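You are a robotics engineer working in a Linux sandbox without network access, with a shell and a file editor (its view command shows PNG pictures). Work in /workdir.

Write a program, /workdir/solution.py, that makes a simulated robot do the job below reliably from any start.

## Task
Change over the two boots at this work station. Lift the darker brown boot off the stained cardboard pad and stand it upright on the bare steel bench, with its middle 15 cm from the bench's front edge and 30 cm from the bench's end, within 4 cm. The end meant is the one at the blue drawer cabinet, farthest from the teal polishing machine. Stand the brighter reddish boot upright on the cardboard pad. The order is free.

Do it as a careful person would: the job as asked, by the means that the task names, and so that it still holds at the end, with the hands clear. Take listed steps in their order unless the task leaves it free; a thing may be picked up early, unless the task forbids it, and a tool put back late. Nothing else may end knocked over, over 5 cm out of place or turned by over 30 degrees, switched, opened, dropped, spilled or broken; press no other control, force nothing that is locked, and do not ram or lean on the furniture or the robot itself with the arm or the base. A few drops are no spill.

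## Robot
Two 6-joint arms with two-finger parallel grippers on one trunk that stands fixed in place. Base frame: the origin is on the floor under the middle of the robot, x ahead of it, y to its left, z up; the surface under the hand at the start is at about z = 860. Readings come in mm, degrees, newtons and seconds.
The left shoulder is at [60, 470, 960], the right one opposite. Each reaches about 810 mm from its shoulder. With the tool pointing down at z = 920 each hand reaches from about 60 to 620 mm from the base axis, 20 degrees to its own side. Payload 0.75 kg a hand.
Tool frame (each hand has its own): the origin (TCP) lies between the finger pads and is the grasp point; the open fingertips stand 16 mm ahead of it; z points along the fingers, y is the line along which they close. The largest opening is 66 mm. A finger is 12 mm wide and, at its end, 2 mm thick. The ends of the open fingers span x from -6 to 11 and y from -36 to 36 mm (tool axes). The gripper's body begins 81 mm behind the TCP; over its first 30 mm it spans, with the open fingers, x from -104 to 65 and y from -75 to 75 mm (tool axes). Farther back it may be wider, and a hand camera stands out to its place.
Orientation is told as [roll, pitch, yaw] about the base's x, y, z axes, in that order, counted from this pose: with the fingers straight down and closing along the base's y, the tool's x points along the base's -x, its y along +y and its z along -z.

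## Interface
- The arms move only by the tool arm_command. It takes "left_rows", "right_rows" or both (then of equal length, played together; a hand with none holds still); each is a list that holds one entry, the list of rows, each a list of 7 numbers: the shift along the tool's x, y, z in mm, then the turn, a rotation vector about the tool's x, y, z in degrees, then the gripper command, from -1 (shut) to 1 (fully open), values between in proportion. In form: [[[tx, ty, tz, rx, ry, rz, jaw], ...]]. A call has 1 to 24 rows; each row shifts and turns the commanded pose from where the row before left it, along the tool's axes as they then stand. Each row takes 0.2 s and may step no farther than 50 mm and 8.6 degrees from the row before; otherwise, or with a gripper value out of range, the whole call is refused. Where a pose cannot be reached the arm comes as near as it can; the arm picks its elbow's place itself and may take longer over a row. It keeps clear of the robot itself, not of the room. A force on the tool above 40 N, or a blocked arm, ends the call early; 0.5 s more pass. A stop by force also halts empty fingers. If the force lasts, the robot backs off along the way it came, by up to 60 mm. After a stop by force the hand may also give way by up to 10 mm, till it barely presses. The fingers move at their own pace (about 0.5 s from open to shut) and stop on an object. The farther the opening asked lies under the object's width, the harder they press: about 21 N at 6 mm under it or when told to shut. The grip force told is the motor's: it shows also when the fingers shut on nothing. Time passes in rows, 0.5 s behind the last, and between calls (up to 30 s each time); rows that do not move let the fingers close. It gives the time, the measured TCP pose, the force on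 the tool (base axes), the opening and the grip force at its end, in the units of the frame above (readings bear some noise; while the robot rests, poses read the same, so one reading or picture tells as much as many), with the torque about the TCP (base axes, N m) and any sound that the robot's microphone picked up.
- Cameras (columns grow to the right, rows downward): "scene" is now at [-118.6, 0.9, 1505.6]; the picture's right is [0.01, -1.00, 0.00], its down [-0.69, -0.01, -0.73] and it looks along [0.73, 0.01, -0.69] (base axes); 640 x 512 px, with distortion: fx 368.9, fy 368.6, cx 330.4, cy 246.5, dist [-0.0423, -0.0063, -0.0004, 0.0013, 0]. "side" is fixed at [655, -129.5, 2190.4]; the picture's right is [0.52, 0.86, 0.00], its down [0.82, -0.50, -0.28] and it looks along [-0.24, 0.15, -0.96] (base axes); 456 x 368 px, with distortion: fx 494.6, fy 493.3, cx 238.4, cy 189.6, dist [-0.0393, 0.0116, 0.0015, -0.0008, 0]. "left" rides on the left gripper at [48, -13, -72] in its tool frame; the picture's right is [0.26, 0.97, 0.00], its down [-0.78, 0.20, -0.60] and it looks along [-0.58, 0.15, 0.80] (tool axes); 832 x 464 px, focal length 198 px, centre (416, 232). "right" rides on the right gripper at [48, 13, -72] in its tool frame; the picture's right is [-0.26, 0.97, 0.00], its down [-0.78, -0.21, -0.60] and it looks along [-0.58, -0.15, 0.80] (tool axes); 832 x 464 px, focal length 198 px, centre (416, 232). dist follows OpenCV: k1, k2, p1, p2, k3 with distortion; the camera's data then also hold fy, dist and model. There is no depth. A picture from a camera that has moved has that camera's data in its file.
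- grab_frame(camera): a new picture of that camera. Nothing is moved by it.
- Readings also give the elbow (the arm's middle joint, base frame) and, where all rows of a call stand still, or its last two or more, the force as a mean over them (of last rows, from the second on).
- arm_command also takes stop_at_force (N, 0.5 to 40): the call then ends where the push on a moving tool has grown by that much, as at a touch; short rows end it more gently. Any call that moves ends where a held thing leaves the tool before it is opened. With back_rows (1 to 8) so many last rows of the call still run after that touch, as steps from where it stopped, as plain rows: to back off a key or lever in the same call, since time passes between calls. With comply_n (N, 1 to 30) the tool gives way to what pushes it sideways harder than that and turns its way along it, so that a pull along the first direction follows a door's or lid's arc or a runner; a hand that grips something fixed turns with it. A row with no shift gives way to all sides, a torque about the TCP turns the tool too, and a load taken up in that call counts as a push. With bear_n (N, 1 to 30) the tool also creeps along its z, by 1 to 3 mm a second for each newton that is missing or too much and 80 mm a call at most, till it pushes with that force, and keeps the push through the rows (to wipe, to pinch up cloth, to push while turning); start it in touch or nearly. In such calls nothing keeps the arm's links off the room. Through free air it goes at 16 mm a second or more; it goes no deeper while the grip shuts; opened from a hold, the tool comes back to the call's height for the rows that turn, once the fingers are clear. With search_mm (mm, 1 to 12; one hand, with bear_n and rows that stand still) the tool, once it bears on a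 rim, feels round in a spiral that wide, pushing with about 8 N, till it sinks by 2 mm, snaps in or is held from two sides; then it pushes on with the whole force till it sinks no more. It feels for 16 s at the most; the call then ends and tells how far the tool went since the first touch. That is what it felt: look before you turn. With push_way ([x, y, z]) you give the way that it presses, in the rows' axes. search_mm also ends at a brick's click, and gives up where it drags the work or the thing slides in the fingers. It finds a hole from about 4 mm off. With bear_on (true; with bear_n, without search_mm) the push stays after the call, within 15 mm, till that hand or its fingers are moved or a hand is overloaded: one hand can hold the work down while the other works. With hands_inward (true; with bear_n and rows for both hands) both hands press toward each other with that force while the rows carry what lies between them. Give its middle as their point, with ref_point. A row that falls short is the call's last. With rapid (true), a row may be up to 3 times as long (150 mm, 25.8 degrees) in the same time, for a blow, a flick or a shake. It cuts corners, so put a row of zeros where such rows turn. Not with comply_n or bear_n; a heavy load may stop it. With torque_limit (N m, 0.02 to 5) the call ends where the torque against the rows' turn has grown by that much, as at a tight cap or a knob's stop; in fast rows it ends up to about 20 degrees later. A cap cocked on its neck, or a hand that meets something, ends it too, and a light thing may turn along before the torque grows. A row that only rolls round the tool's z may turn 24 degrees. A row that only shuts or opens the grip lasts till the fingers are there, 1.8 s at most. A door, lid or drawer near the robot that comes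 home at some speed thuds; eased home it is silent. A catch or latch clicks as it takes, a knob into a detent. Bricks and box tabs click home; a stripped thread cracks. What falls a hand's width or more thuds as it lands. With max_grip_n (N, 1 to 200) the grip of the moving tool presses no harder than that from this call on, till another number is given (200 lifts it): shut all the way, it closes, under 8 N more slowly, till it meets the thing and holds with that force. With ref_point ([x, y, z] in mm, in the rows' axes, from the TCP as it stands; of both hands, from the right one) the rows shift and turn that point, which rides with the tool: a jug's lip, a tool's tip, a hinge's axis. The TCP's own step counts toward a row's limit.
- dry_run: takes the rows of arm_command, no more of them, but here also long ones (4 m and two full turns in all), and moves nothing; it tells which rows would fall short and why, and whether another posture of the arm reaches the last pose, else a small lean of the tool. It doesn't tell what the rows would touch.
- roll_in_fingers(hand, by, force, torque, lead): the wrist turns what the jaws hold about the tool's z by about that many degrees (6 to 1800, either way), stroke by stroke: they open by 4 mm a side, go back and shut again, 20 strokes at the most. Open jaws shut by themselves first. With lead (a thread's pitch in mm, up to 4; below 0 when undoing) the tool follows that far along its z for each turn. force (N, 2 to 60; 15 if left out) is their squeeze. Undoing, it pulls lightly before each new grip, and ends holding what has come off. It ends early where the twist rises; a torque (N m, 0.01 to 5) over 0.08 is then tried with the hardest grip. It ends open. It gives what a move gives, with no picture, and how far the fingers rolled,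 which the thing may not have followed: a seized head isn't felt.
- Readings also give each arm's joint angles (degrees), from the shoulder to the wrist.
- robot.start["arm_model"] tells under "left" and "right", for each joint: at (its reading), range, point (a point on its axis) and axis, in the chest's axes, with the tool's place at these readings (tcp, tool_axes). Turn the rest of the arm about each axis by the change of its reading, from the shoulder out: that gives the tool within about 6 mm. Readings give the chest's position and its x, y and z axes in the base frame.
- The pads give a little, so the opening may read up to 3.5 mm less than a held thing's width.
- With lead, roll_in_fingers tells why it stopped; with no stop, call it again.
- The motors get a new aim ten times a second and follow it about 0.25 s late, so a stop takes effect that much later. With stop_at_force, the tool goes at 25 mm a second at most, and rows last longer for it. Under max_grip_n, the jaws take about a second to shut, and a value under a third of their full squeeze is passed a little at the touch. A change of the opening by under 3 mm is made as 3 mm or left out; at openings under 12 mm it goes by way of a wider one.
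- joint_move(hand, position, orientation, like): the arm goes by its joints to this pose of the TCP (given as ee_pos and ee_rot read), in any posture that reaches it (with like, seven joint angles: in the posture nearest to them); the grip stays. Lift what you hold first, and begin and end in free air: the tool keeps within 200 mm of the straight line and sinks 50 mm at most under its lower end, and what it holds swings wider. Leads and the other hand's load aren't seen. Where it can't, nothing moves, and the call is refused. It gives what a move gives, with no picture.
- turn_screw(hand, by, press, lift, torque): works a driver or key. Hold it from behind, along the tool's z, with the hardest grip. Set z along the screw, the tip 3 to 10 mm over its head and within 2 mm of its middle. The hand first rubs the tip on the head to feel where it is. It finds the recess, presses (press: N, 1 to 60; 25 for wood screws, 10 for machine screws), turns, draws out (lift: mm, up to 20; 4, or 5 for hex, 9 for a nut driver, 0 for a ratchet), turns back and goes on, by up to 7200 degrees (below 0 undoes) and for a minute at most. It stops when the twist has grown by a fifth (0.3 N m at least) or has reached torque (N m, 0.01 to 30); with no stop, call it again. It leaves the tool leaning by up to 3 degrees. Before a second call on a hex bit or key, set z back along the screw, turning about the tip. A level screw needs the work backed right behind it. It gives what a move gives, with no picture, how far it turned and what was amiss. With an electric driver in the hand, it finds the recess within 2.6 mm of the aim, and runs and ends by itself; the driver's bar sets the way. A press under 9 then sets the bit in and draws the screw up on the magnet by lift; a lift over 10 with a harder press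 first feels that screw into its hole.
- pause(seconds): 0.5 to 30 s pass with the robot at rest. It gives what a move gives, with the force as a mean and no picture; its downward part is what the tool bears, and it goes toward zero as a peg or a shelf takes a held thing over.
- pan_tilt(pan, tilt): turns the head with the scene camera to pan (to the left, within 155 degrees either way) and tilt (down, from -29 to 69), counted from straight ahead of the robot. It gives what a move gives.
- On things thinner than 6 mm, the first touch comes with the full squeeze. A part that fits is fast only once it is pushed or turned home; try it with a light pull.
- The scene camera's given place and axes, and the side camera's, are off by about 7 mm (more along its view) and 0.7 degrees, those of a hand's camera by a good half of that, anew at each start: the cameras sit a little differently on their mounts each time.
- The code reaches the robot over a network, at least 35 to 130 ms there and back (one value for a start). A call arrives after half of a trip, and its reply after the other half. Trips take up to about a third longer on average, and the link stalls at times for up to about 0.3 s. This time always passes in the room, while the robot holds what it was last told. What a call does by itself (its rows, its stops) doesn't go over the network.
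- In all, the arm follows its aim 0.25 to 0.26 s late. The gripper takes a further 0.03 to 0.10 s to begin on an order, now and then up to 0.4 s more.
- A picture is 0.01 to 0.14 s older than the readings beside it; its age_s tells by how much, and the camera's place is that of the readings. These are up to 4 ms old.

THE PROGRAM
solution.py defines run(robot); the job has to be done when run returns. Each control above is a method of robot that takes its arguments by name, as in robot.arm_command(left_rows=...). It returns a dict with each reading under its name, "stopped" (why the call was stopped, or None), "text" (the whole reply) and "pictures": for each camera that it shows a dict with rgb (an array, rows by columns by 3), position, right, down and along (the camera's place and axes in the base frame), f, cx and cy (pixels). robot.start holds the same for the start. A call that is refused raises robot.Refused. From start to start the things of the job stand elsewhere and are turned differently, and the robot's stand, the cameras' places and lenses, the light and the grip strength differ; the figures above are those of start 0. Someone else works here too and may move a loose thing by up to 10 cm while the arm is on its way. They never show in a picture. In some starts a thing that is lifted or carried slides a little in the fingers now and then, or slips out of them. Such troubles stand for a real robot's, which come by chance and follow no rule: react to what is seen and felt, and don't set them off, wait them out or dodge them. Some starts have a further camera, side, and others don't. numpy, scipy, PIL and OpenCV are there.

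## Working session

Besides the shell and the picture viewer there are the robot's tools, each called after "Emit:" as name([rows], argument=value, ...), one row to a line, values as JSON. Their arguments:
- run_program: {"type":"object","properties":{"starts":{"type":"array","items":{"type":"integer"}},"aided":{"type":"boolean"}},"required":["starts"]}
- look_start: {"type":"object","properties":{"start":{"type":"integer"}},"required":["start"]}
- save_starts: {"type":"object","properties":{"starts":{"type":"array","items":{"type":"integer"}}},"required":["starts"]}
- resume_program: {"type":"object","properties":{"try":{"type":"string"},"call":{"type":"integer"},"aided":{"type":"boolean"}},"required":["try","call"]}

Start 0 reads:
time_s: 0.0
left_ee_pos: [351.5, 227.2, 1069.5]
left_ee_rot: [0.5, 0.5, -0.1]
left_wrist_force: [0.7, 0.1, -0.1]
left_moment: [-0.04, -0.06, -0.01]
left_grip_width: 66.0
left_grasp_force: 0.1
left_joint angles: [39.8, 4.4, 0.0, 82.8, -0.1, 93.6, 39.6]
left_elbow: [123.0, 416.9, 1254.8]
right_ee_pos: [282.7, -64.8, 1069.1]
right_ee_rot: [-0.7, 0.4, 0.1]
right_wrist_force: [-0.2, 0.6, 0.7]
right_moment: [0.02, 0.02, 0.01]
right_grip_width: 66.0
right_grasp_force: 0.0
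right_joint angles: [61.2, 22.5, 0.0, 57.0, 0.0, 101.3, 61.0]
right_elbow: [142.0, -321.0, 1213.9]
chest position: [0.1, 0.2, 960.0]
chest axes: [[1.0, 0.0, 0.0], [0.0, 1.0, 0.0], [0.0, 0.0, 1.0]]
head pan, tilt: [0.6, 43.4]
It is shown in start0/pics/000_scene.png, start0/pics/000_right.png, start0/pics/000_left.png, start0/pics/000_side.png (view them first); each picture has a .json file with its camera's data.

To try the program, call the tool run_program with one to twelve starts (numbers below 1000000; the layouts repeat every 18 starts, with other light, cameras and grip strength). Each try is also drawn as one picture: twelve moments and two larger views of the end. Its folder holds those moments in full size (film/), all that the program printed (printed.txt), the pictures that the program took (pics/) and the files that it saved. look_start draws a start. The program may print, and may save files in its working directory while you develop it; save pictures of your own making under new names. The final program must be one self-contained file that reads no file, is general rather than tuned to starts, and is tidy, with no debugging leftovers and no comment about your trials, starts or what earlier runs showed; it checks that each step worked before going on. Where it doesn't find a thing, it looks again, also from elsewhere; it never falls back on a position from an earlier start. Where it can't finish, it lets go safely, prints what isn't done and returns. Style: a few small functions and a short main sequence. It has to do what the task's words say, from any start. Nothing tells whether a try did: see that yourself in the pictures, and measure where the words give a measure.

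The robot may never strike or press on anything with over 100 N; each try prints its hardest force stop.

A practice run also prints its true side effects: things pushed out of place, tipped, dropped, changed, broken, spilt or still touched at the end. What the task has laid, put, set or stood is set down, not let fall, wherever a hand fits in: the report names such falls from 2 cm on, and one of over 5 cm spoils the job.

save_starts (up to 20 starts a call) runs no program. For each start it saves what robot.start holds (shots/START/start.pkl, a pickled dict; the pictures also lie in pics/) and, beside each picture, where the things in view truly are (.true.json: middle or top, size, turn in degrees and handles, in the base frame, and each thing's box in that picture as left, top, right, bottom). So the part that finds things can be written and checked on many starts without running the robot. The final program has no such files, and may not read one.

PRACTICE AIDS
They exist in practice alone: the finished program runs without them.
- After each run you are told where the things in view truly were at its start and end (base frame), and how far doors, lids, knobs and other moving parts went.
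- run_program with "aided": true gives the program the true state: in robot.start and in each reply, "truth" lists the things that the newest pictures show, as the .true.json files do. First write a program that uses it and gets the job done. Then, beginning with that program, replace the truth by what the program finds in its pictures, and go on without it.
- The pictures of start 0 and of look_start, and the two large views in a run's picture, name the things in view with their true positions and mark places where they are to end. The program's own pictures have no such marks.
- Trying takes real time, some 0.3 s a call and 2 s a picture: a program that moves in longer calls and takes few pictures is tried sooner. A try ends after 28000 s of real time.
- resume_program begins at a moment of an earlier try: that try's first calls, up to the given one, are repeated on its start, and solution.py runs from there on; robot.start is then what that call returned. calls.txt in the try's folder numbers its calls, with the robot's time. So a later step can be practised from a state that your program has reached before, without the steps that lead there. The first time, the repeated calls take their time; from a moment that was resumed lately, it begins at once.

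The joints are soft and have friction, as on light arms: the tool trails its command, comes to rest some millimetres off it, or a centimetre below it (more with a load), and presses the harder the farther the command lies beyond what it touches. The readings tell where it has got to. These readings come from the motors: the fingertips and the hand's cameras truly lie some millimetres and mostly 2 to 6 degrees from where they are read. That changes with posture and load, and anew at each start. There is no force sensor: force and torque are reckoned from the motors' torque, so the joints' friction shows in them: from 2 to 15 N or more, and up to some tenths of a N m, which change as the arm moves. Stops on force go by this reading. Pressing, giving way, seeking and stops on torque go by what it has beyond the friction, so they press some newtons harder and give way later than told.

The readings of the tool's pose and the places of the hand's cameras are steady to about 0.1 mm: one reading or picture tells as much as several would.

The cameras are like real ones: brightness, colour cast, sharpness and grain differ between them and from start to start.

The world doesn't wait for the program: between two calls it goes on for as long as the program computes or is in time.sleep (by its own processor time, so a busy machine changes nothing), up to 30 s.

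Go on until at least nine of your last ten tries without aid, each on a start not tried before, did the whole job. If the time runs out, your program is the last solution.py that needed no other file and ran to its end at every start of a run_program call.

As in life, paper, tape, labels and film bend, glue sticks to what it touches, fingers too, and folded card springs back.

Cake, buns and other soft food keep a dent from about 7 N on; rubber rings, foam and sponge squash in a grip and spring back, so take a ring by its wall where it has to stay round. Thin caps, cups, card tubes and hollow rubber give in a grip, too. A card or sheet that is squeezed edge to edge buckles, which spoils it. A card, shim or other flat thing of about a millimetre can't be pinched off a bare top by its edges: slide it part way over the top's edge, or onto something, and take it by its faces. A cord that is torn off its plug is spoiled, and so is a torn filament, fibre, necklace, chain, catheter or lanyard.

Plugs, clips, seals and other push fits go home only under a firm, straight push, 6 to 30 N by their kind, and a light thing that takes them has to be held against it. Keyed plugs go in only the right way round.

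```bash
cd /workdir; ls -laR . | head -50; for f in start0/pics/*.json; do echo $f; cat $f; echo; done; nproc; free -g; python3 -c "import cv2, scipy, numpy; print(cv2.__version__, scipy.__version__, numpy.__version__)"; pip list 2>/dev/null
```

```text
.:
total 16
drwxr-xr-x  4 agent agent 4096 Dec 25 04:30 .
drwxr-xr-x 22 root  root  4096 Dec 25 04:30 ..
drwxr-xr-x  2 agent agent 4096 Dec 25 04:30 pics
drwxr-xr-x  3 agent agent 4096 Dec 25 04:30 start0

./pics:
total 8
drwxr-xr-x 2 agent agent 4096 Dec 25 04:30 .
drwxr-xr-x 4 agent agent 4096 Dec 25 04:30 ..

./start0:
total 12
drwxr-xr-x 3 agent agent 4096 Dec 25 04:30 .
drwxr-xr-x 4 agent agent 4096 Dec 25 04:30 ..
drwxr-xr-x 2 agent agent 4096 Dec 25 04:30 pics

./start0/pics:
total 1636
drwxr-xr-x 2 agent agent   4096 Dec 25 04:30 .
drwxr-xr-x 3 agent agent   4096 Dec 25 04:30 ..
-rw-r--r-- 1 agent agent    195 Jan  1  1970 000_left.json
-rw-r--r-- 1 agent agent 533508 Jan  1  1970 000_left.png
-rw-r--r-- 1 agent agent    196 Jan  1  1970 000_right.json
-rw-r--r-- 1 agent agent 398135 Jan  1  1970 000_right.png
-rw-r--r-- 1 agent agent    272 Jan  1  1970 000_scene.json
-rw-r--r-- 1 agent agent 452646 Jan  1  1970 000_scene.png
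-rw-r--r-- 1 agent agent    275 Jan  1  1970 000_side.json
-rw-r--r-- 1 agent agent 254785 Jan  1  1970 000_side.png
start0/pics/000_left.json
{"position": [303.8, 213.6, 1142.7], "right": [-0.2527, 0.9675, 0.0103], "down": [0.7814, 0.1978, 0.5918], "along": [0.5706, 0.1576, -0.806], "f": 198.4, "cx": 416.0, "cy": 232.0, "age_s": 0.036}
start0/pics/000_right.json
{"position": [235.1, -51.2, 1142.8], "right": [0.2551, 0.9668, -0.0133], "down": [0.7795, -0.1975, 0.5945], "along": [0.5721, -0.162, -0.804], "f": 198.4, "cx": 416.0, "cy": 232.0, "age_s": 0.048}
start0/pics/000_scene.json
{"position": [-118.6, 0.9, 1505.6], "right": [0.011, -0.9999, 0.0], "down": [-0.6876, -0.0076, -0.7261], "along": [0.726, 0.008, -0.6876], "f": 368.9, "cx": 330.4, "cy": 246.5, "fy": 368.6, "dist": [-0.0423, -0.0063, -0.0004, 0.0013, 0], "model": "radial", "age_s": 0.038}
start0/pics/000_side.json
{"position": [655.0, -129.5, 2190.4], "right": [0.5183, 0.8552, 0.0], "down": [0.8209, -0.4975, -0.2804], "along": [-0.2398, 0.1453, -0.9599], "f": 494.6, "cx": 238.4, "cy": 189.6, "fy": 493.3, "dist": [-0.0393, 0.0116, 0.0015, -0.0008, 0], "model": "radial", "age_s": 0.094}
2
               total        used        free      shared  buff/cache   available
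Mem:               3           0           3           0           0           3
Swap:              0           0           0
4.12.0 1.16.1 2.3.5
```

View /workdir/start0/pics/000_scene.png

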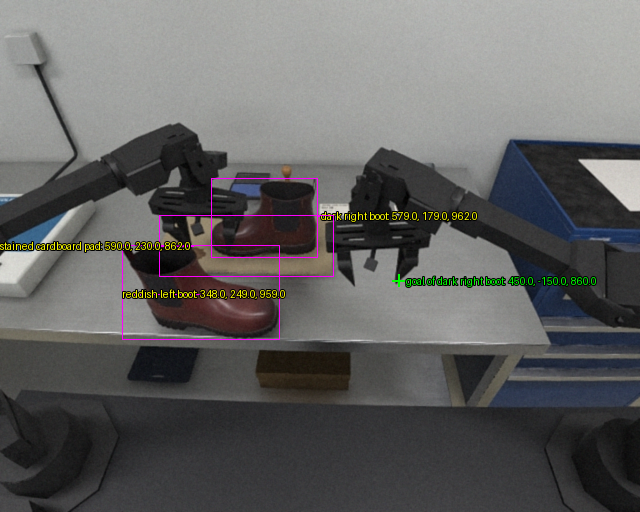

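View /workdir/start0/pics/000_right.png

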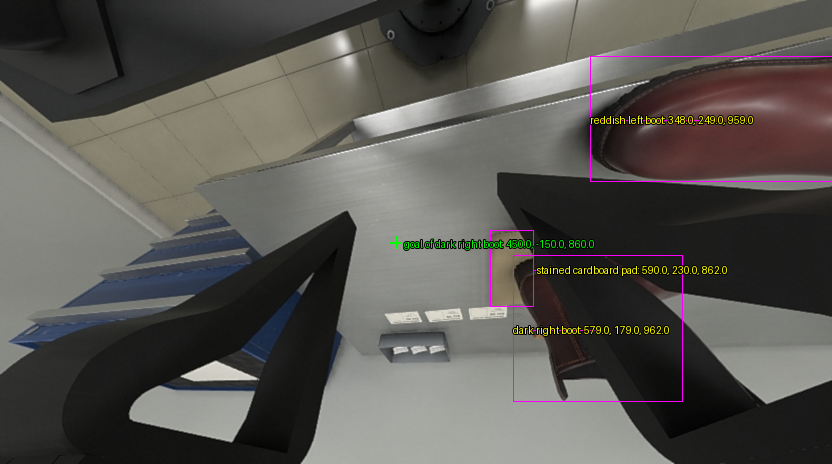

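View /workdir/start0/pics/000_left.png

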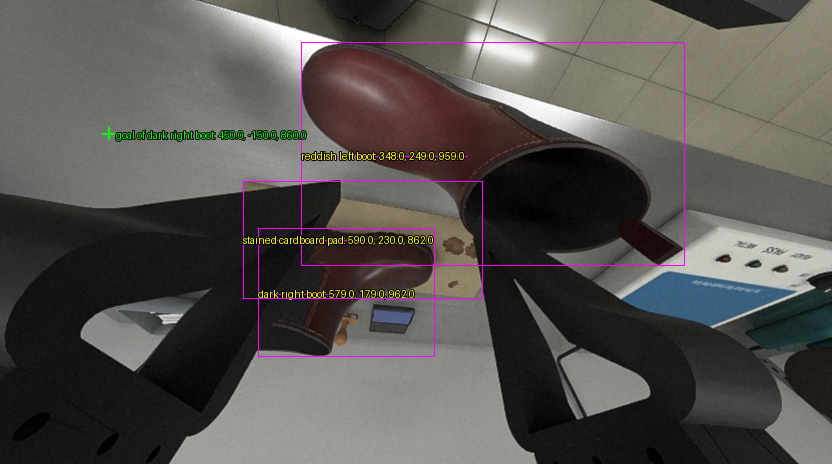

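View /workdir/start0/pics/000_side.png

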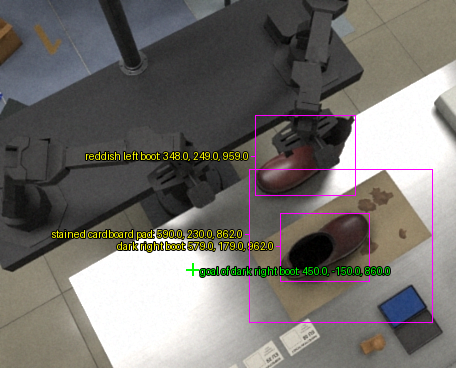

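Emit:
save_starts(starts=[0,1,2,3,4,5,6,7,8,9,10,11,12,13,14,15,16,17])

```text
shots/0: start.pkl, pics/000_scene.true.json, pics/000_right.true.json, pics/000_left.true.json, pics/000_side.true.json
shots/1: start.pkl, pics/000_scene.true.json, pics/000_right.true.json, pics/000_left.true.json, pics/000_side.true.json
shots/2: start.pkl, pics/000_scene.true.json, pics/000_right.true.json, pics/000_left.true.json, pics/000_side.true.json
shots/3: start.pkl, pics/000_scene.true.json, pics/000_right.true.json, pics/000_left.true.json, pics/000_side.true.json
shots/4: start.pkl, pics/000_scene.true.json, pics/000_right.true.json, pics/000_left.true.json, pics/000_side.true.json
shots/5: start.pkl, pics/000_scene.true.json, pics/000_right.true.json, pics/000_left.true.json, pics/000_side.true.json
shots/6: start.pkl, pics/000_scene.true.json, pics/000_right.true.json, pics/000_left.true.json, pics/000_side.true.json
shots/7: start.pkl, pics/000_scene.true.json, pics/000_right.true.json, pics/000_left.true.json, pics/000_side.true.json
shots/8: start.pkl, pics/000_scene.true.json, pics/000_right.true.json, pics/000_left.true.json, pics/000_side.true.json
shots/9: start.pkl, pics/000_scene.true.json, pics/000_right.true.json, pics/000_left.true.json, pics/000_side.true.json
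shots/10: start.pkl, pics/000_scene.true.json, pics/000_right.true.json, pics/000_left.true.json, pics/000_side.true.json
shots/11: start.pkl, pics/000_scene.true.json, pics/000_right.true.json, pics/000_left.true.json, pics/000_side.true.json
shots/12: start.pkl, pics/000_scene.true.json, pics/000_right.true.json, pics/000_left.true.json, pics/000_side.true.json
shots/13: start.pkl, pics/000_scene.true.json, pics/000_right.true.json, pics/000_left.true.json, pics/000_side.true.json
shots/14: start.pkl, pics/000_scene.true.json, pics/000_right.true.json, pics/000_left.true.json, pics/000_side.true.json
shots/15: start.pkl, pics/000_scene.true.json, pics/000_right.true.json, pics/000_left.true.json, pics/000_side.true.json
shots/16: start.pkl, pics/000_scene.true.json, pics/000_right.true.json, pics/000_left.true.json, pics/000_side.true.json
shots/17: start.pkl, pics/000_scene.true.json, pics/000_right.true.json, pics/000_left.true.json, pics/000_side.true.json
```

```bash
cd /workdir; ls shots/0 shots/0/pics; cat shots/0/pics/*.true.json; python3 -c "
import pickle, numpy as np
s=pickle.load(open('shots/0/start.pkl','rb'))
def show(d,ind=0):
    for k,v in d.items():
        if isinstance(v,dict): print(' '*ind,k); show(v,ind+2)
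        elif isinstance(v,np.ndarray): print(' '*ind,k,v.shape if v.size>20 else v)
        else: print(' '*ind,k,repr(v))
show(s)
"
```

```text
shots/0:
pics
start.pkl

shots/0/pics:
000_left.json
000_left.png
000_left.true.json
000_right.json
000_right.png
000_right.true.json
000_scene.json
000_scene.png
000_scene.true.json
000_side.json
000_side.png
000_side.true.json
{"time_s": 0.0, "things": [{"name": "dark right boot", "centre": [579.0, 179.0, 962.0], "size": [269.0, 103.0, 197.0], "yaw": 90.0, "tilt": 0, "foot_top_z": [864.0, 1061.0], "box": [258, 228, 434, 356]}, {"name": "reddish left boot", "centre": [348.0, 249.0, 959.0], "size": [269.0, 103.0, 197.0], "yaw": -91.0, "tilt": 0, "foot_top_z": [860.0, 1057.0], "box": [301, 42, 684, 265]}, {"name": "stained cardboard pad", "centre": [590.0, 230.0, 862.0], "size": [450.0, 225.0, 4.0], "yaw": 90.0, "tilt": 0, "foot_top_z": [860.0, 864.0], "box": [243, 181, 482, 298]}]}{"time_s": 0.0, "things": [{"name": "dark right boot", "centre": [579.0, 179.0, 962.0], "size": [269.0, 103.0, 197.0], "yaw": 90.0, "tilt": 0, "foot_top_z": [864.0, 1061.0], "box": [513, 255, 682, 401]}, {"name": "reddish left boot", "centre": [348.0, 249.0, 959.0], "size": [269.0, 103.0, 197.0], "yaw": -91.0, "tilt": 0, "foot_top_z": [860.0, 1057.0], "box": [590, 56, 832, 181]}, {"name": "stained cardboard pad", "centre": [590.0, 230.0, 862.0], "size": [450.0, 225.0, 4.0], "yaw": 90.0, "tilt": 0, "foot_top_z": [860.0, 864.0], "box": [490, 230, 533, 306]}]}{"time_s": 0.0, "things": [{"name": "dark right boot", "centre": [579.0, 179.0, 962.0], "size": [269.0, 103.0, 197.0], "yaw": 90.0, "tilt": 0, "foot_top_z": [864.0, 1061.0], "box": [211, 178, 317, 257]}, {"name": "reddish left boot", "centre": [348.0, 249.0, 959.0], "size": [269.0, 103.0, 197.0], "yaw":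 -91.0, "tilt": 0, "foot_top_z": [860.0, 1057.0], "box": [122, 245, 279, 339]}, {"name": "stained cardboard pad", "centre": [590.0, 230.0, 862.0], "size": [450.0, 225.0, 4.0], "yaw": 90.0, "tilt": 0, "foot_top_z": [860.0, 864.0], "box": [159, 215, 333, 276]}]}{"time_s": 0.0, "things": [{"name": "dark right boot", "centre": [579.0, 179.0, 962.0], "size": [269.0, 103.0, 197.0], "yaw": 90.0, "tilt": 0, "foot_top_z": [864.0, 1061.0], "box": [280, 213, 369, 281]}, {"name": "reddish left boot", "centre": [348.0, 249.0, 959.0], "size": [269.0, 103.0, 197.0], "yaw": -91.0, "tilt": 0, "foot_top_z": [860.0, 1057.0], "box": [255, 115, 355, 195]}, {"name": "stained cardboard pad", "centre": [590.0, 230.0, 862.0], "size": [450.0, 225.0, 4.0], "yaw": 90.0, "tilt": 0, "foot_top_z": [860.0, 864.0], "box": [249, 169, 432, 322]}]} stopped None
 text 'time_s: 0.0\nleft_ee_pos: [351.5, 227.2, 1069.5]\nleft_ee_rot: [0.5, 0.5, -0.1]\nleft_wrist_force: [0.7, 0.1, -0.1]\nleft_moment: [-0.04, -0.06, -0.01]\nleft_grip_width: 66.0\nleft_grasp_force: 0.1\nleft_joint angles: [39.8, 4.4, 0.0, 82.8, -0.1, 93.6, 39.6]\nleft_elbow: [123.0, 416.9, 1254.8]\nright_ee_pos: [282.7, -64.8, 1069.1]\nright_ee_rot: [-0.7, 0.4, 0.1]\nright_wrist_force: [-0.2, 0.6, 0.7]\nright_moment: [0.02, 0.02, 0.01]\nright_grip_width: 66.0\nright_grasp_force: 0.0\nright_joint angles: [61.2, 22.5, 0.0, 57.0, 0.0, 101.3, 61.0]\nright_elbow: [142.0, -321.0, 1213.9]\nchest position: [0.1, 0.2, 960.0]\nchest axes: [[1.0, 0.0, 0.0], [0.0, 1.0, 0.0], [0.0, 0.0, 1.0]]\nhead pan, tilt: [0.6, 43.4]'
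 time_s 0.0
 left_ee_pos [351.5, 227.2, 1069.5]
 left_ee_rot [0.5, 0.5, -0.1]
 left_wrist_force [0.7, 0.1, -0.1]
 left_moment [-0.04, -0.06, -0.01]
 left_grip_width 66.0
 left_grasp_force 0.1
 left_joint angles [39.8, 4.4, 0.0, 82.8, -0.1, 93.6, 39.6]
 left_elbow [123.0, 416.9, 1254.8]
 right_ee_pos [282.7, -64.8, 1069.1]
 right_ee_rot [-0.7, 0.4, 0.1]
 right_wrist_force [-0.2, 0.6, 0.7]
 right_moment [0.02, 0.02, 0.01]
 right_grip_width 66.0
 right_grasp_force 0.0
 right_joint angles [61.2, 22.5, 0.0, 57.0, 0.0, 101.3, 61.0]
 right_elbow [142.0, -321.0, 1213.9]
 chest position [0.1, 0.2, 960.0]
 chest axes [[1.0, 0.0, 0.0], [0.0, 1.0, 0.0], [0.0, 0.0, 1.0]]
 head pan, tilt [0.6, 43.4]
 pictures
   scene
     position [-1.1860e+02  9.0000e-01  1.5056e+03]
     right [ 0.011  -0.9999  0.    ]
     down [-0.6876 -0.0076 -0.7261]
     along [ 0.726   0.008  -0.6876]
     f 368.9
     cx 330.4
     cy 246.5
     fy 368.6
     dist [-0.0423 -0.0063 -0.0004  0.0013  0.    ]
     model 'radial'
     age_s 0.038
     rgb (512, 640, 3)
   right
     position [ 235.1  -51.2 1142.8]
     right [ 0.2551  0.9668 -0.0133]
     down [ 0.7795 -0.1975  0.5945]
     along [ 0.5721 -0.162  -0.804 ]
     f 198.4
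     cx 416.0
     cy 232.0
     age_s 0.048
     rgb (464, 832, 3)
   left
     position [ 303.8  213.6 1142.7]
     right [-0.2527  0.9675  0.0103]
     down [0.7814 0.1978 0.5918]
     along [ 0.5706  0.1576 -0.806 ]
     f 198.4
     cx 416.0
     cy 232.0
     age_s 0.036
     rgb (464, 832, 3)
   side
     position [ 655.  -129.5 2190.4]
     right [0.5183 0.8552 0.    ]
     down [ 0.8209 -0.4975 -0.2804]
     along [-0.2398  0.1453 -0.9599]
     f 494.6
     cx 238.4
     cy 189.6
     fy 493.3
     dist [-0.0393  0.0116  0.0015 -0.0008  0.    ]
     model 'radial'
     age_s 0.094
     rgb (368, 456, 3)
 arm_model
   left
     at [39.8, 4.35, 0.0, 82.84, -0.06, 93.57, 39.64]
     range [[-175.0, 175.0], [-104.0, 70.0], [0.0, 0.0], [2.0, 178.0], [-175.0, 175.0], [-105.0, 126.0], [-175.0, 175.0]]
     point [[60.0, 470.0, -48.0], [60.0, 470.0, 0.0], [60.0, 470.0, 0.0], [123.1, 417.4, 294.6], [276.6, 289.5, 304.4], [353.3, 225.6, 309.3], [352.3, 226.6, 204.6]]
     axis [[0.0, 0.0, -1.0], [0.6401, 0.7683, 0.0], [0.0, 0.0, 0.0], [0.6401, 0.7683, 0.0], [-0.7673, 0.6394, -0.0489], [0.6401, 0.7683, 0.001], [0.0096, -0.0093, 0.9999]]
     slides [False, False, False, False, False, False, False]
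     tcp [351.5, 227.4, 109.6]
     tool_axes [[-1.0, 0.0019, 0.0088], [0.002, 1.0, 0.0092], [-0.0088, 0.0093, -0.9999]]
   right
     at [61.2, 22.54, 0.0, 56.97, 0.04, 101.27, 61.05]
     range [[-175.0, 175.0], [-104.0, 70.0], [0.0, 0.0], [2.0, 178.0], [-175.0, 175.0], [-105.0, 126.0], [-175.0, 175.0]]
     point [[60.0, -470.0, -48.1], [60.0, -470.0, 0.0], [60.0, -470.0, 0.0], [141.9, -321.0, 254.3], [236.6, -148.7, 290.7], [284.0, -62.5, 308.9], [283.2, -63.7, 204.2]]
     axis [[0.0, 0.0, 1.0], [-0.8763, 0.4817, 0.0], [0.0, 0.0, 0.0], [-0.8763, 0.4817, 0.0], [0.4736, 0.8617, 0.1821], [-0.8764, 0.4816, 0.0007], [-0.0071, -0.0116, -0.9999]]
     slides [False, False, False, False, False, False, False]
     tcp [282.6, -64.8, 109.2]
     tool_axes [[-1.0, -0.0021, 0.0064], [-0.0021, 0.9999, -0.0116], [-0.0064, -0.0116, -0.9999]]
```

```bash
cd /workdir; mkdir -p dev; cat > dev/mont.py <<'E'
import pickle, numpy as np, cv2, sys
def mont(ims, cols, name, scale=1):
    h=max(i.shape[0] for i in ims); w=max(i.shape[1] for i in ims)
    rows=(len(ims)+cols-1)//cols
    M=np.zeros((rows*h,cols*w,3),np.uint8)
    for k,i in enumerate(ims):
        M[k//cols*h:k//cols*h+i.shape[0],k%cols*w:k%cols*w+i.shape[1]]=i
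    if scale!=1: M=cv2.resize(M,None,fx=scale,fy=scale,interpolation=cv2.INTER_AREA if scale<1 else cv2.INTER_CUBIC)
    cv2.imwrite(name,M[...,::-1])
if __name__=='__main__':
    for part in range(3):
        ims=[]
        for s in range(part*6,part*6+6):
            d=pickle.load(open(f'shots/{s}/start.pkl','rb'))
            im=d['pictures']['scene']['rgb'].copy()
            cv2.putText(im,str(s),(10,30),0,1,(255,0,0),2)
            ims.append(im)
        mont(ims,3,f'dev/m{part}.png')
E
python3 dev/mont.py
```

```text
(no output)
```

View /workdir/dev/m0.png

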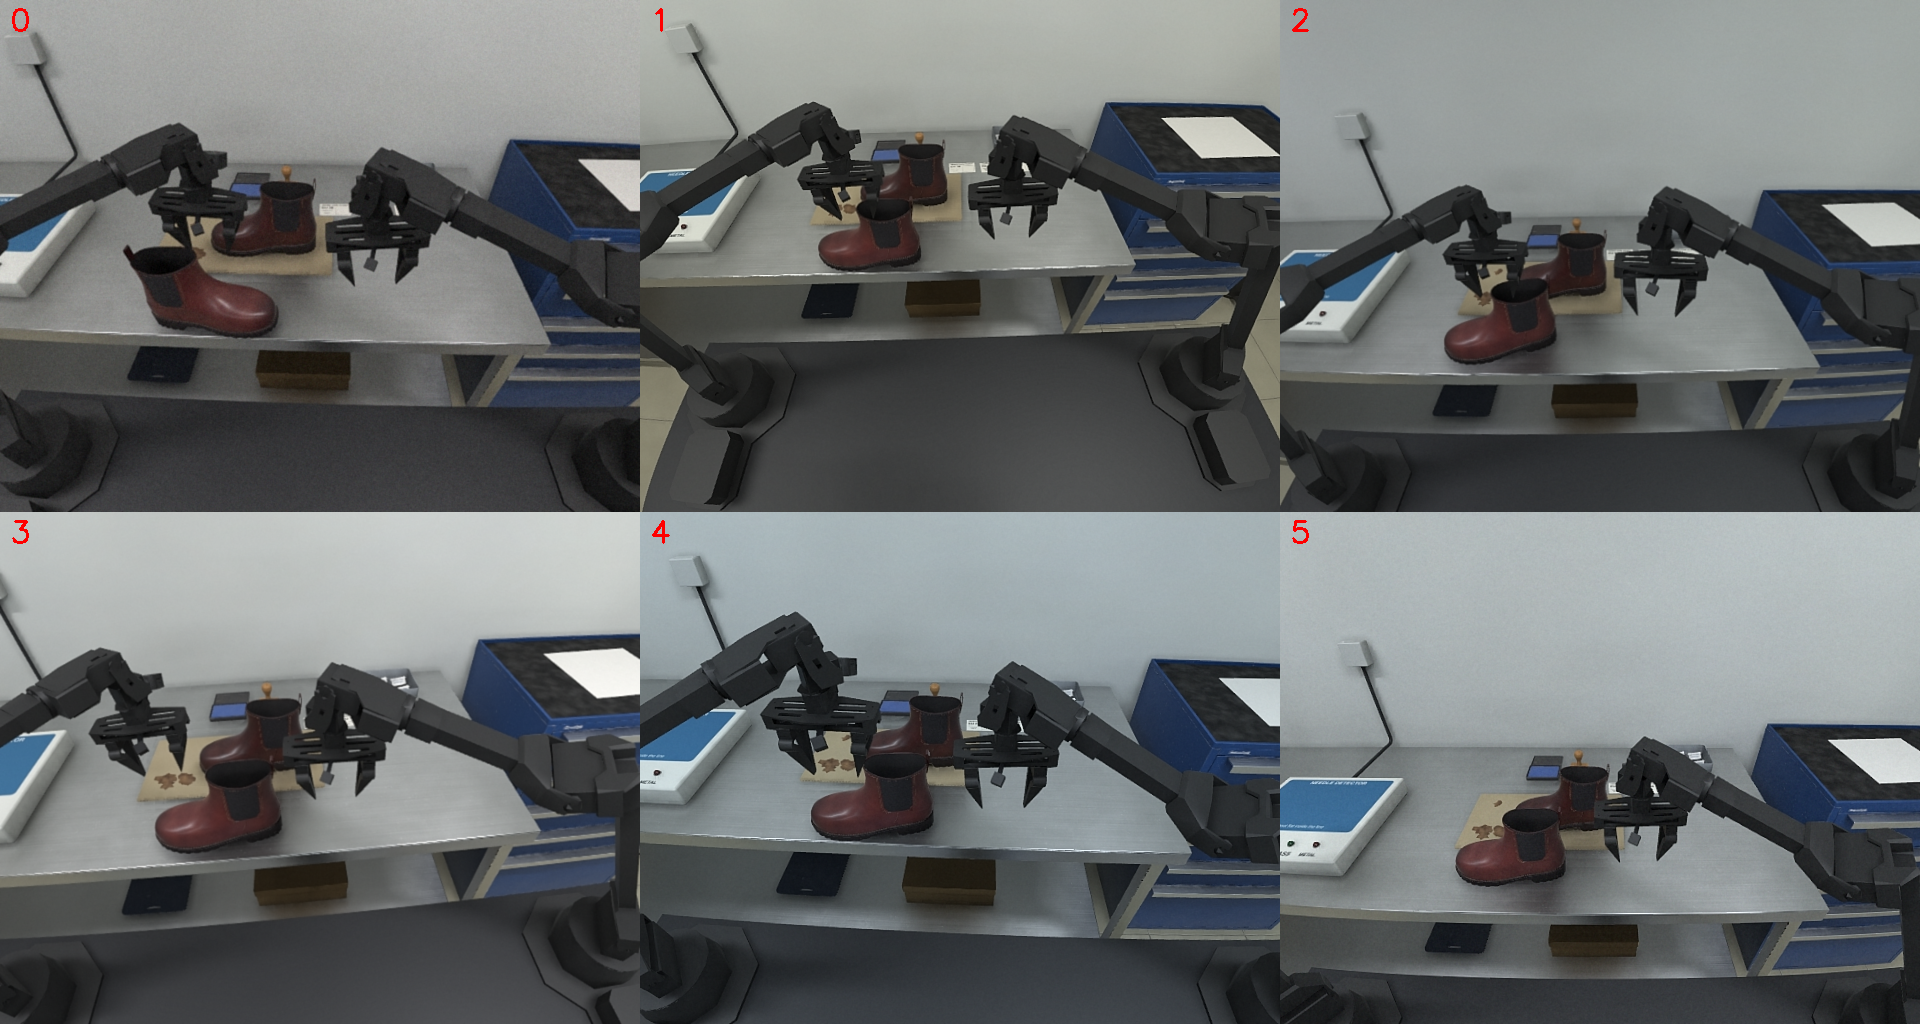

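View /workdir/dev/m1.png

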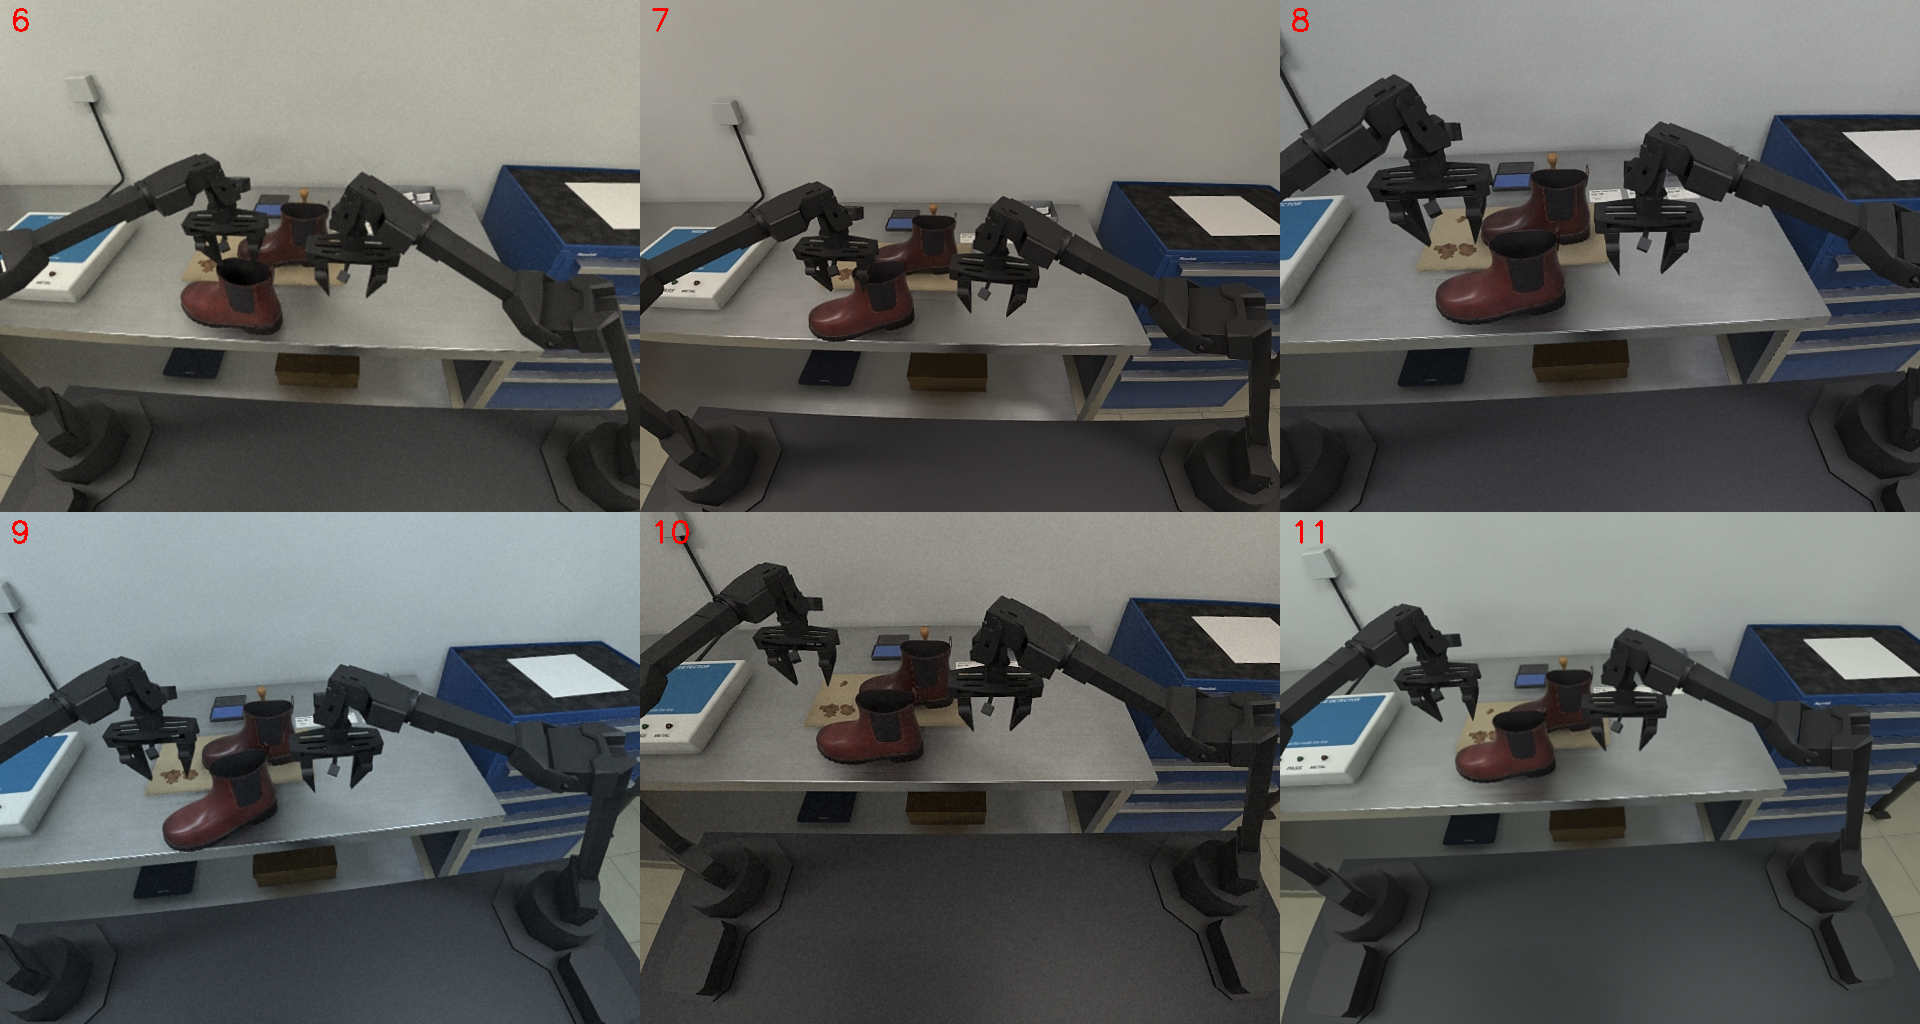

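View /workdir/dev/m2.png

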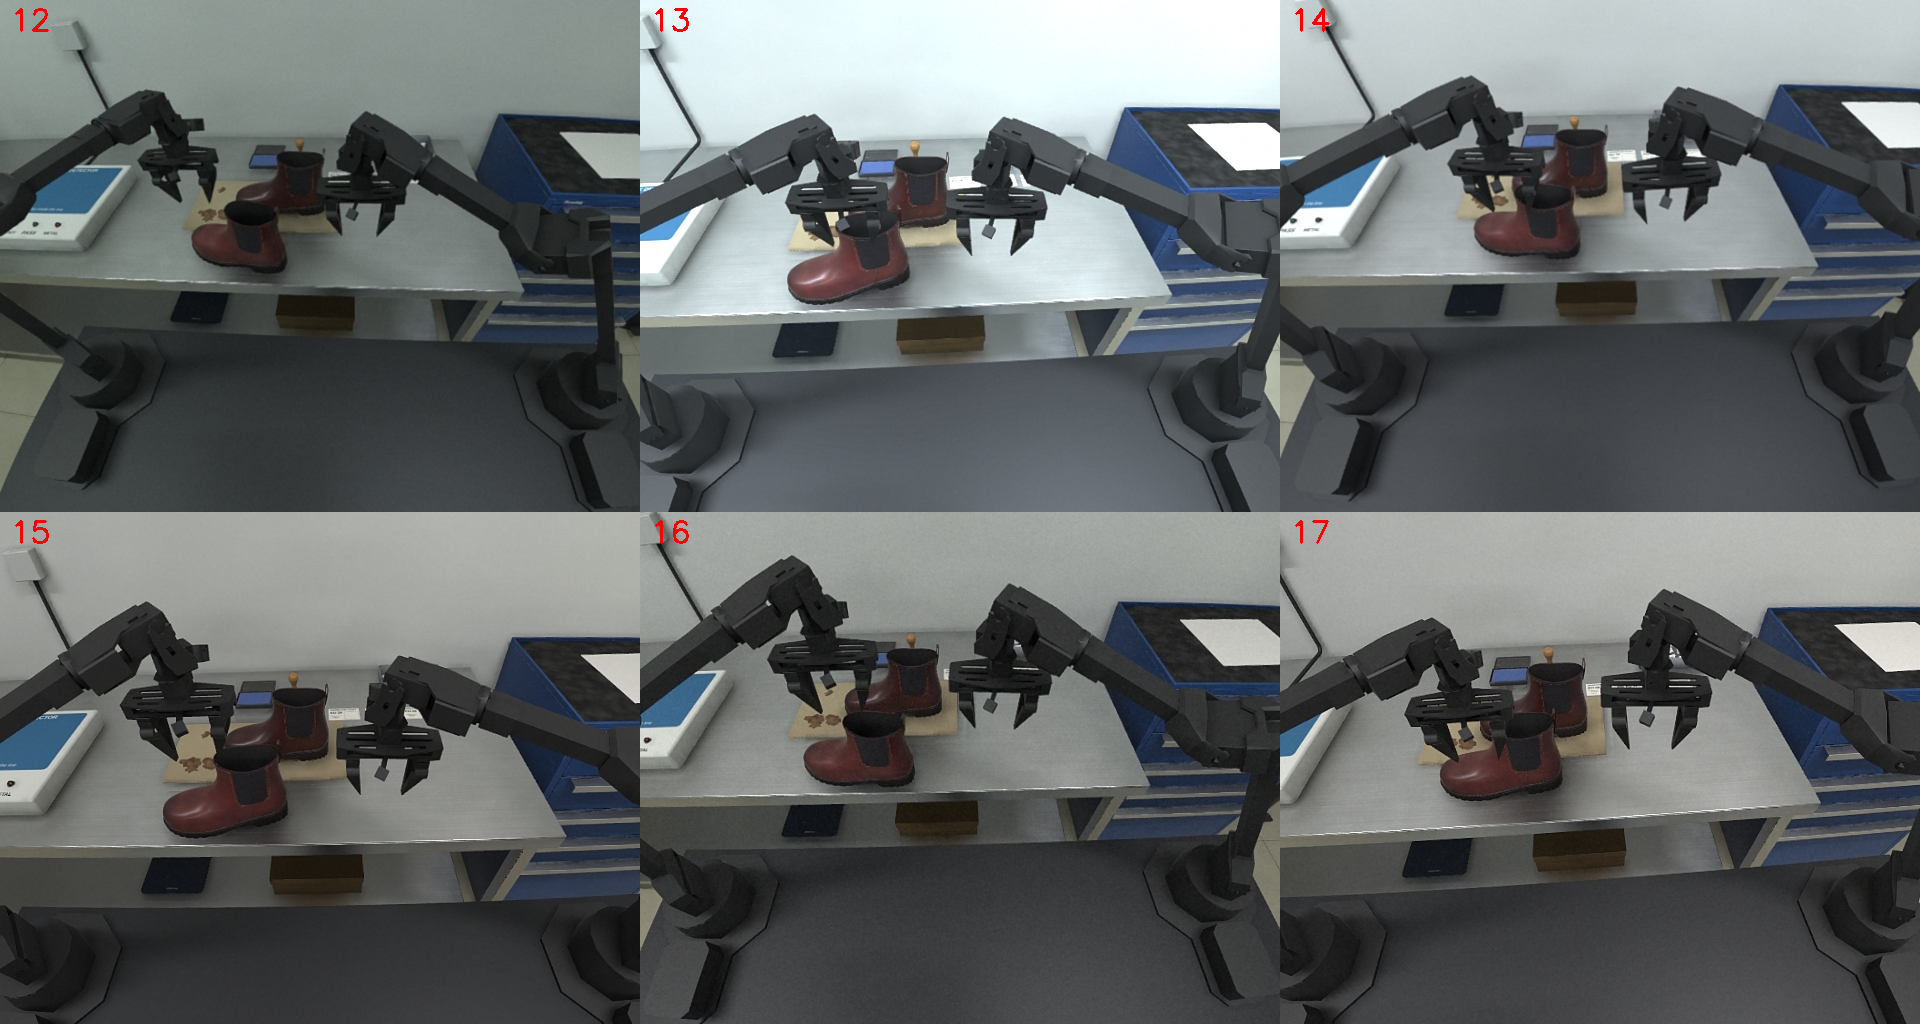

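```bash
cd /workdir; python3 -c "
import pickle, json, numpy as np, glob
for s in range(18):
    d=pickle.load(open(f'shots/{s}/start.pkl','rb'))
    print(s, list(d['pictures']), d['left_ee_pos'], d['right_ee_pos'], d['chest position'], d['head pan, tilt'], d['pictures']['scene']['position'], d['pictures']['scene']['f'])
    T={}
    for f in glob.glob(f'shots/{s}/pics/*.true.json'):
        for t in json.load(open(f))['things']: T[t['name']]=t
    for n in sorted(T):
        t=T[n]; print('    ',n,t['centre'],t['size'],t['yaw'],t['tilt'],t['foot_top_z'])
"
```

```text
0 ['scene', 'right', 'left', 'side'] [351.5, 227.2, 1069.5] [282.7, -64.8, 1069.1] [0.1, 0.2, 960.0] [0.6, 43.4] [-1.1860e+02  9.0000e-01  1.5056e+03] 368.9
     dark right boot [579.0, 179.0, 962.0] [269.0, 103.0, 197.0] 90.0 0 [864.0, 1061.0]
     reddish left boot [348.0, 249.0, 959.0] [269.0, 103.0, 197.0] -91.0 0 [860.0, 1057.0]
     stained cardboard pad [590.0, 230.0, 862.0] [450.0, 225.0, 4.0] 90.0 0 [860.0, 864.0]
1 ['scene', 'right', 'left', 'side'] [353.8, 223.6, 1069.7] [278.3, -79.6, 1069.4] [-0.1, 0.2, 959.9] [-2.1, 49.7] [-124.4   -3.  1496.3] 308.1
     dark right boot [629.0, 179.0, 962.0] [269.0, 103.0, 197.0] 90.0 0 [864.0, 1061.0]Traceback (most recent call last):
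  File "<string>", line 10, in <module>
    t=T[n]; print('    ',n,t['centre'],t['size'],t['yaw'],t['tilt'],t['foot_top_z'])
                           ~^^^^^^^^^^
KeyError: 'centre'
```

```bash
cd /workdir; python3 -c "
import pickle, json, numpy as np, glob
for s in range(18):
    d=pickle.load(open(f'shots/{s}/start.pkl','rb'))
    print(s, len(d['pictures']), d['left_ee_pos'], d['right_ee_pos'], d['head pan, tilt'], d['pictures']['scene']['position'].tolist(), d['pictures']['scene']['f'])
    T={}
    for f in glob.glob(f'shots/{s}/pics/*.true.json'):
        for t in json.load(open(f))['things']:
            if 'centre' in t: T[t['name']]=t
            elif s==1: print(t)
    for n in sorted(T):
        t=T[n]; print('    ',n[:6],t['centre'],t['size'][0],t['yaw'],t['tilt'],t['foot_top_z'], end='')
    print()
"
```

```text
0 4 [351.5, 227.2, 1069.5] [282.7, -64.8, 1069.1] [0.6, 43.4] [-118.6, 0.9, 1505.6] 368.9
     dark r [579.0, 179.0, 962.0] 269.0 90.0 0 [864.0, 1061.0]     reddis [348.0, 249.0, 959.0] 269.0 -91.0 0 [860.0, 1057.0]     staine [590.0, 230.0, 862.0] 450.0 90.0 0 [860.0, 864.0]
1 4 [353.8, 223.6, 1069.7] [278.3, -79.6, 1069.4] [-2.1, 49.7] [-124.4, -3.0, 1496.3] 308.1
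{'name': 'finishing bench top', 'top': [692.0, 750.0, 860.0], 'size': [2390.0, 676.0], 'yaw': -90.0}
{'name': 'finishing bench top', 'top': [692.0, 750.0, 860.0], 'size': [2390.0, 676.0], 'yaw': -90.0}
{'name': 'finishing bench top', 'top': [692.0, 750.0, 860.0], 'size': [2390.0, 676.0], 'yaw': -90.0}
{'name': 'finishing bench top', 'top': [692.0, 750.0, 860.0], 'size': [2390.0, 676.0], 'yaw': -90.0}
     dark r [629.0, 179.0, 962.0] 269.0 90.0 0 [864.0, 1061.0]     reddis [405.0, 247.0, 959.0] 269.0 90.0 0 [860.0, 1057.0]     staine [640.0, 230.0, 862.0] 450.0 90.0 0 [860.0, 864.0]
2 4 [357.3, 218.1, 1069.8] [277.7, -83.6, 1090.4] [-1.1, 35.6] [-112.7, -1.9, 1518.1] 321.9
     dark r [579.0, 129.0, 962.0] 269.0 90.0 0 [864.0, 1061.0]     reddis [384.0, 253.0, 959.0] 269.0 102.0 0 [860.0, 1057.0]     staine [590.0, 180.0, 862.0] 450.0 90.0 0 [860.0, 864.0]
3 4 [371.9, 259.0, 1069.9] [285.0, -55.1, 1067.9] [-5.4, 42.4] [-118.1, -8.3, 1507.3] 365.2
     dark r [579.0, 129.0, 962.0] 269.0 90.0 0 [864.0, 1061.0]     reddis [373.0, 189.0, 959.0] 269.0 94.0 0 [860.0, 1057.0]     staine [590.0, 180.0, 862.0] 450.0 90.0 0 [860.0, 864.0]
4 4 [282.1, 215.1, 1139.6] [288.8, -28.3, 1068.5] [1.9, 39.8] [-115.6, 3.0, 1511.4] 367.4
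     dark r [629.0, 179.0, 962.0] 269.0 90.0 0 [864.0, 1061.0]     reddis [406.0, 232.0, 959.0] 269.0 97.0 0 [860.0, 1057.0]     staine [640.0, 230.0, 862.0] 450.0 90.0 0 [860.0, 864.0]
5 4 [285.4, 755.8, 1056.6] [286.2, -46.2, 1068.9] [-0.6, 32.8] [-110.9, -1.0, 1522.8] 325.7
     dark r [579.0, 129.0, 962.0] 269.0 90.0 0 [864.0, 1061.0]Traceback (most recent call last):
  File "<string>", line 12, in <module>
    t=T[n]; print('    ',n[:6],t['centre'],t['size'][0],t['yaw'],t['tilt'],t['foot_top_z'], end='')
                                           ~^^^^^^^^
KeyError: 'size'
```

Emit:
look_start(start=9)

```text
time_s: 0.0
left_ee_pos: [343.1, 239.1, 1070.3]
left_ee_rot: [0.3, 0.5, -0.1]
left_wrist_force: [-0.2, 0.4, -0.3]
left_moment: [0.03, -0.01, 0.01]
left_grip_width: 65.9
left_grasp_force: 0.0
left_joint angles: [39.1, 1.6, 0.0, 86.2, 0.1, 92.9, 39.0]
left_elbow: [111.9, 427.0, 1258.0]
right_ee_pos: [281.1, -72.2, 1069.4]
right_ee_rot: [-0.7, 0.3, 0.1]
right_wrist_force: [0.1, -0.9, -0.3]
right_moment: [0.08, 0.0, -0.01]
right_grip_width: 65.9
right_grasp_force: 0.1
right_joint angles: [60.9, 20.7, 0.0, 59.8, 0.0, 100.3, 60.8]
right_elbow: [139.0, -329.2, 1220.0]
chest position: [0.1, -0.0, 960.0]
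chest axes: [[1.0, 0.0, 0.0], [0.0, 1.0, 0.0], [0.0, 0.0, 1.0]]
head pan, tilt: [-7.3, 43.5]
pictures: runs/002_start9/pics/000_scene.png, runs/002_start9/pics/000_right.png, runs/002_start9/pics/000_left.png, runs/002_start9/pics/000_side.png
```

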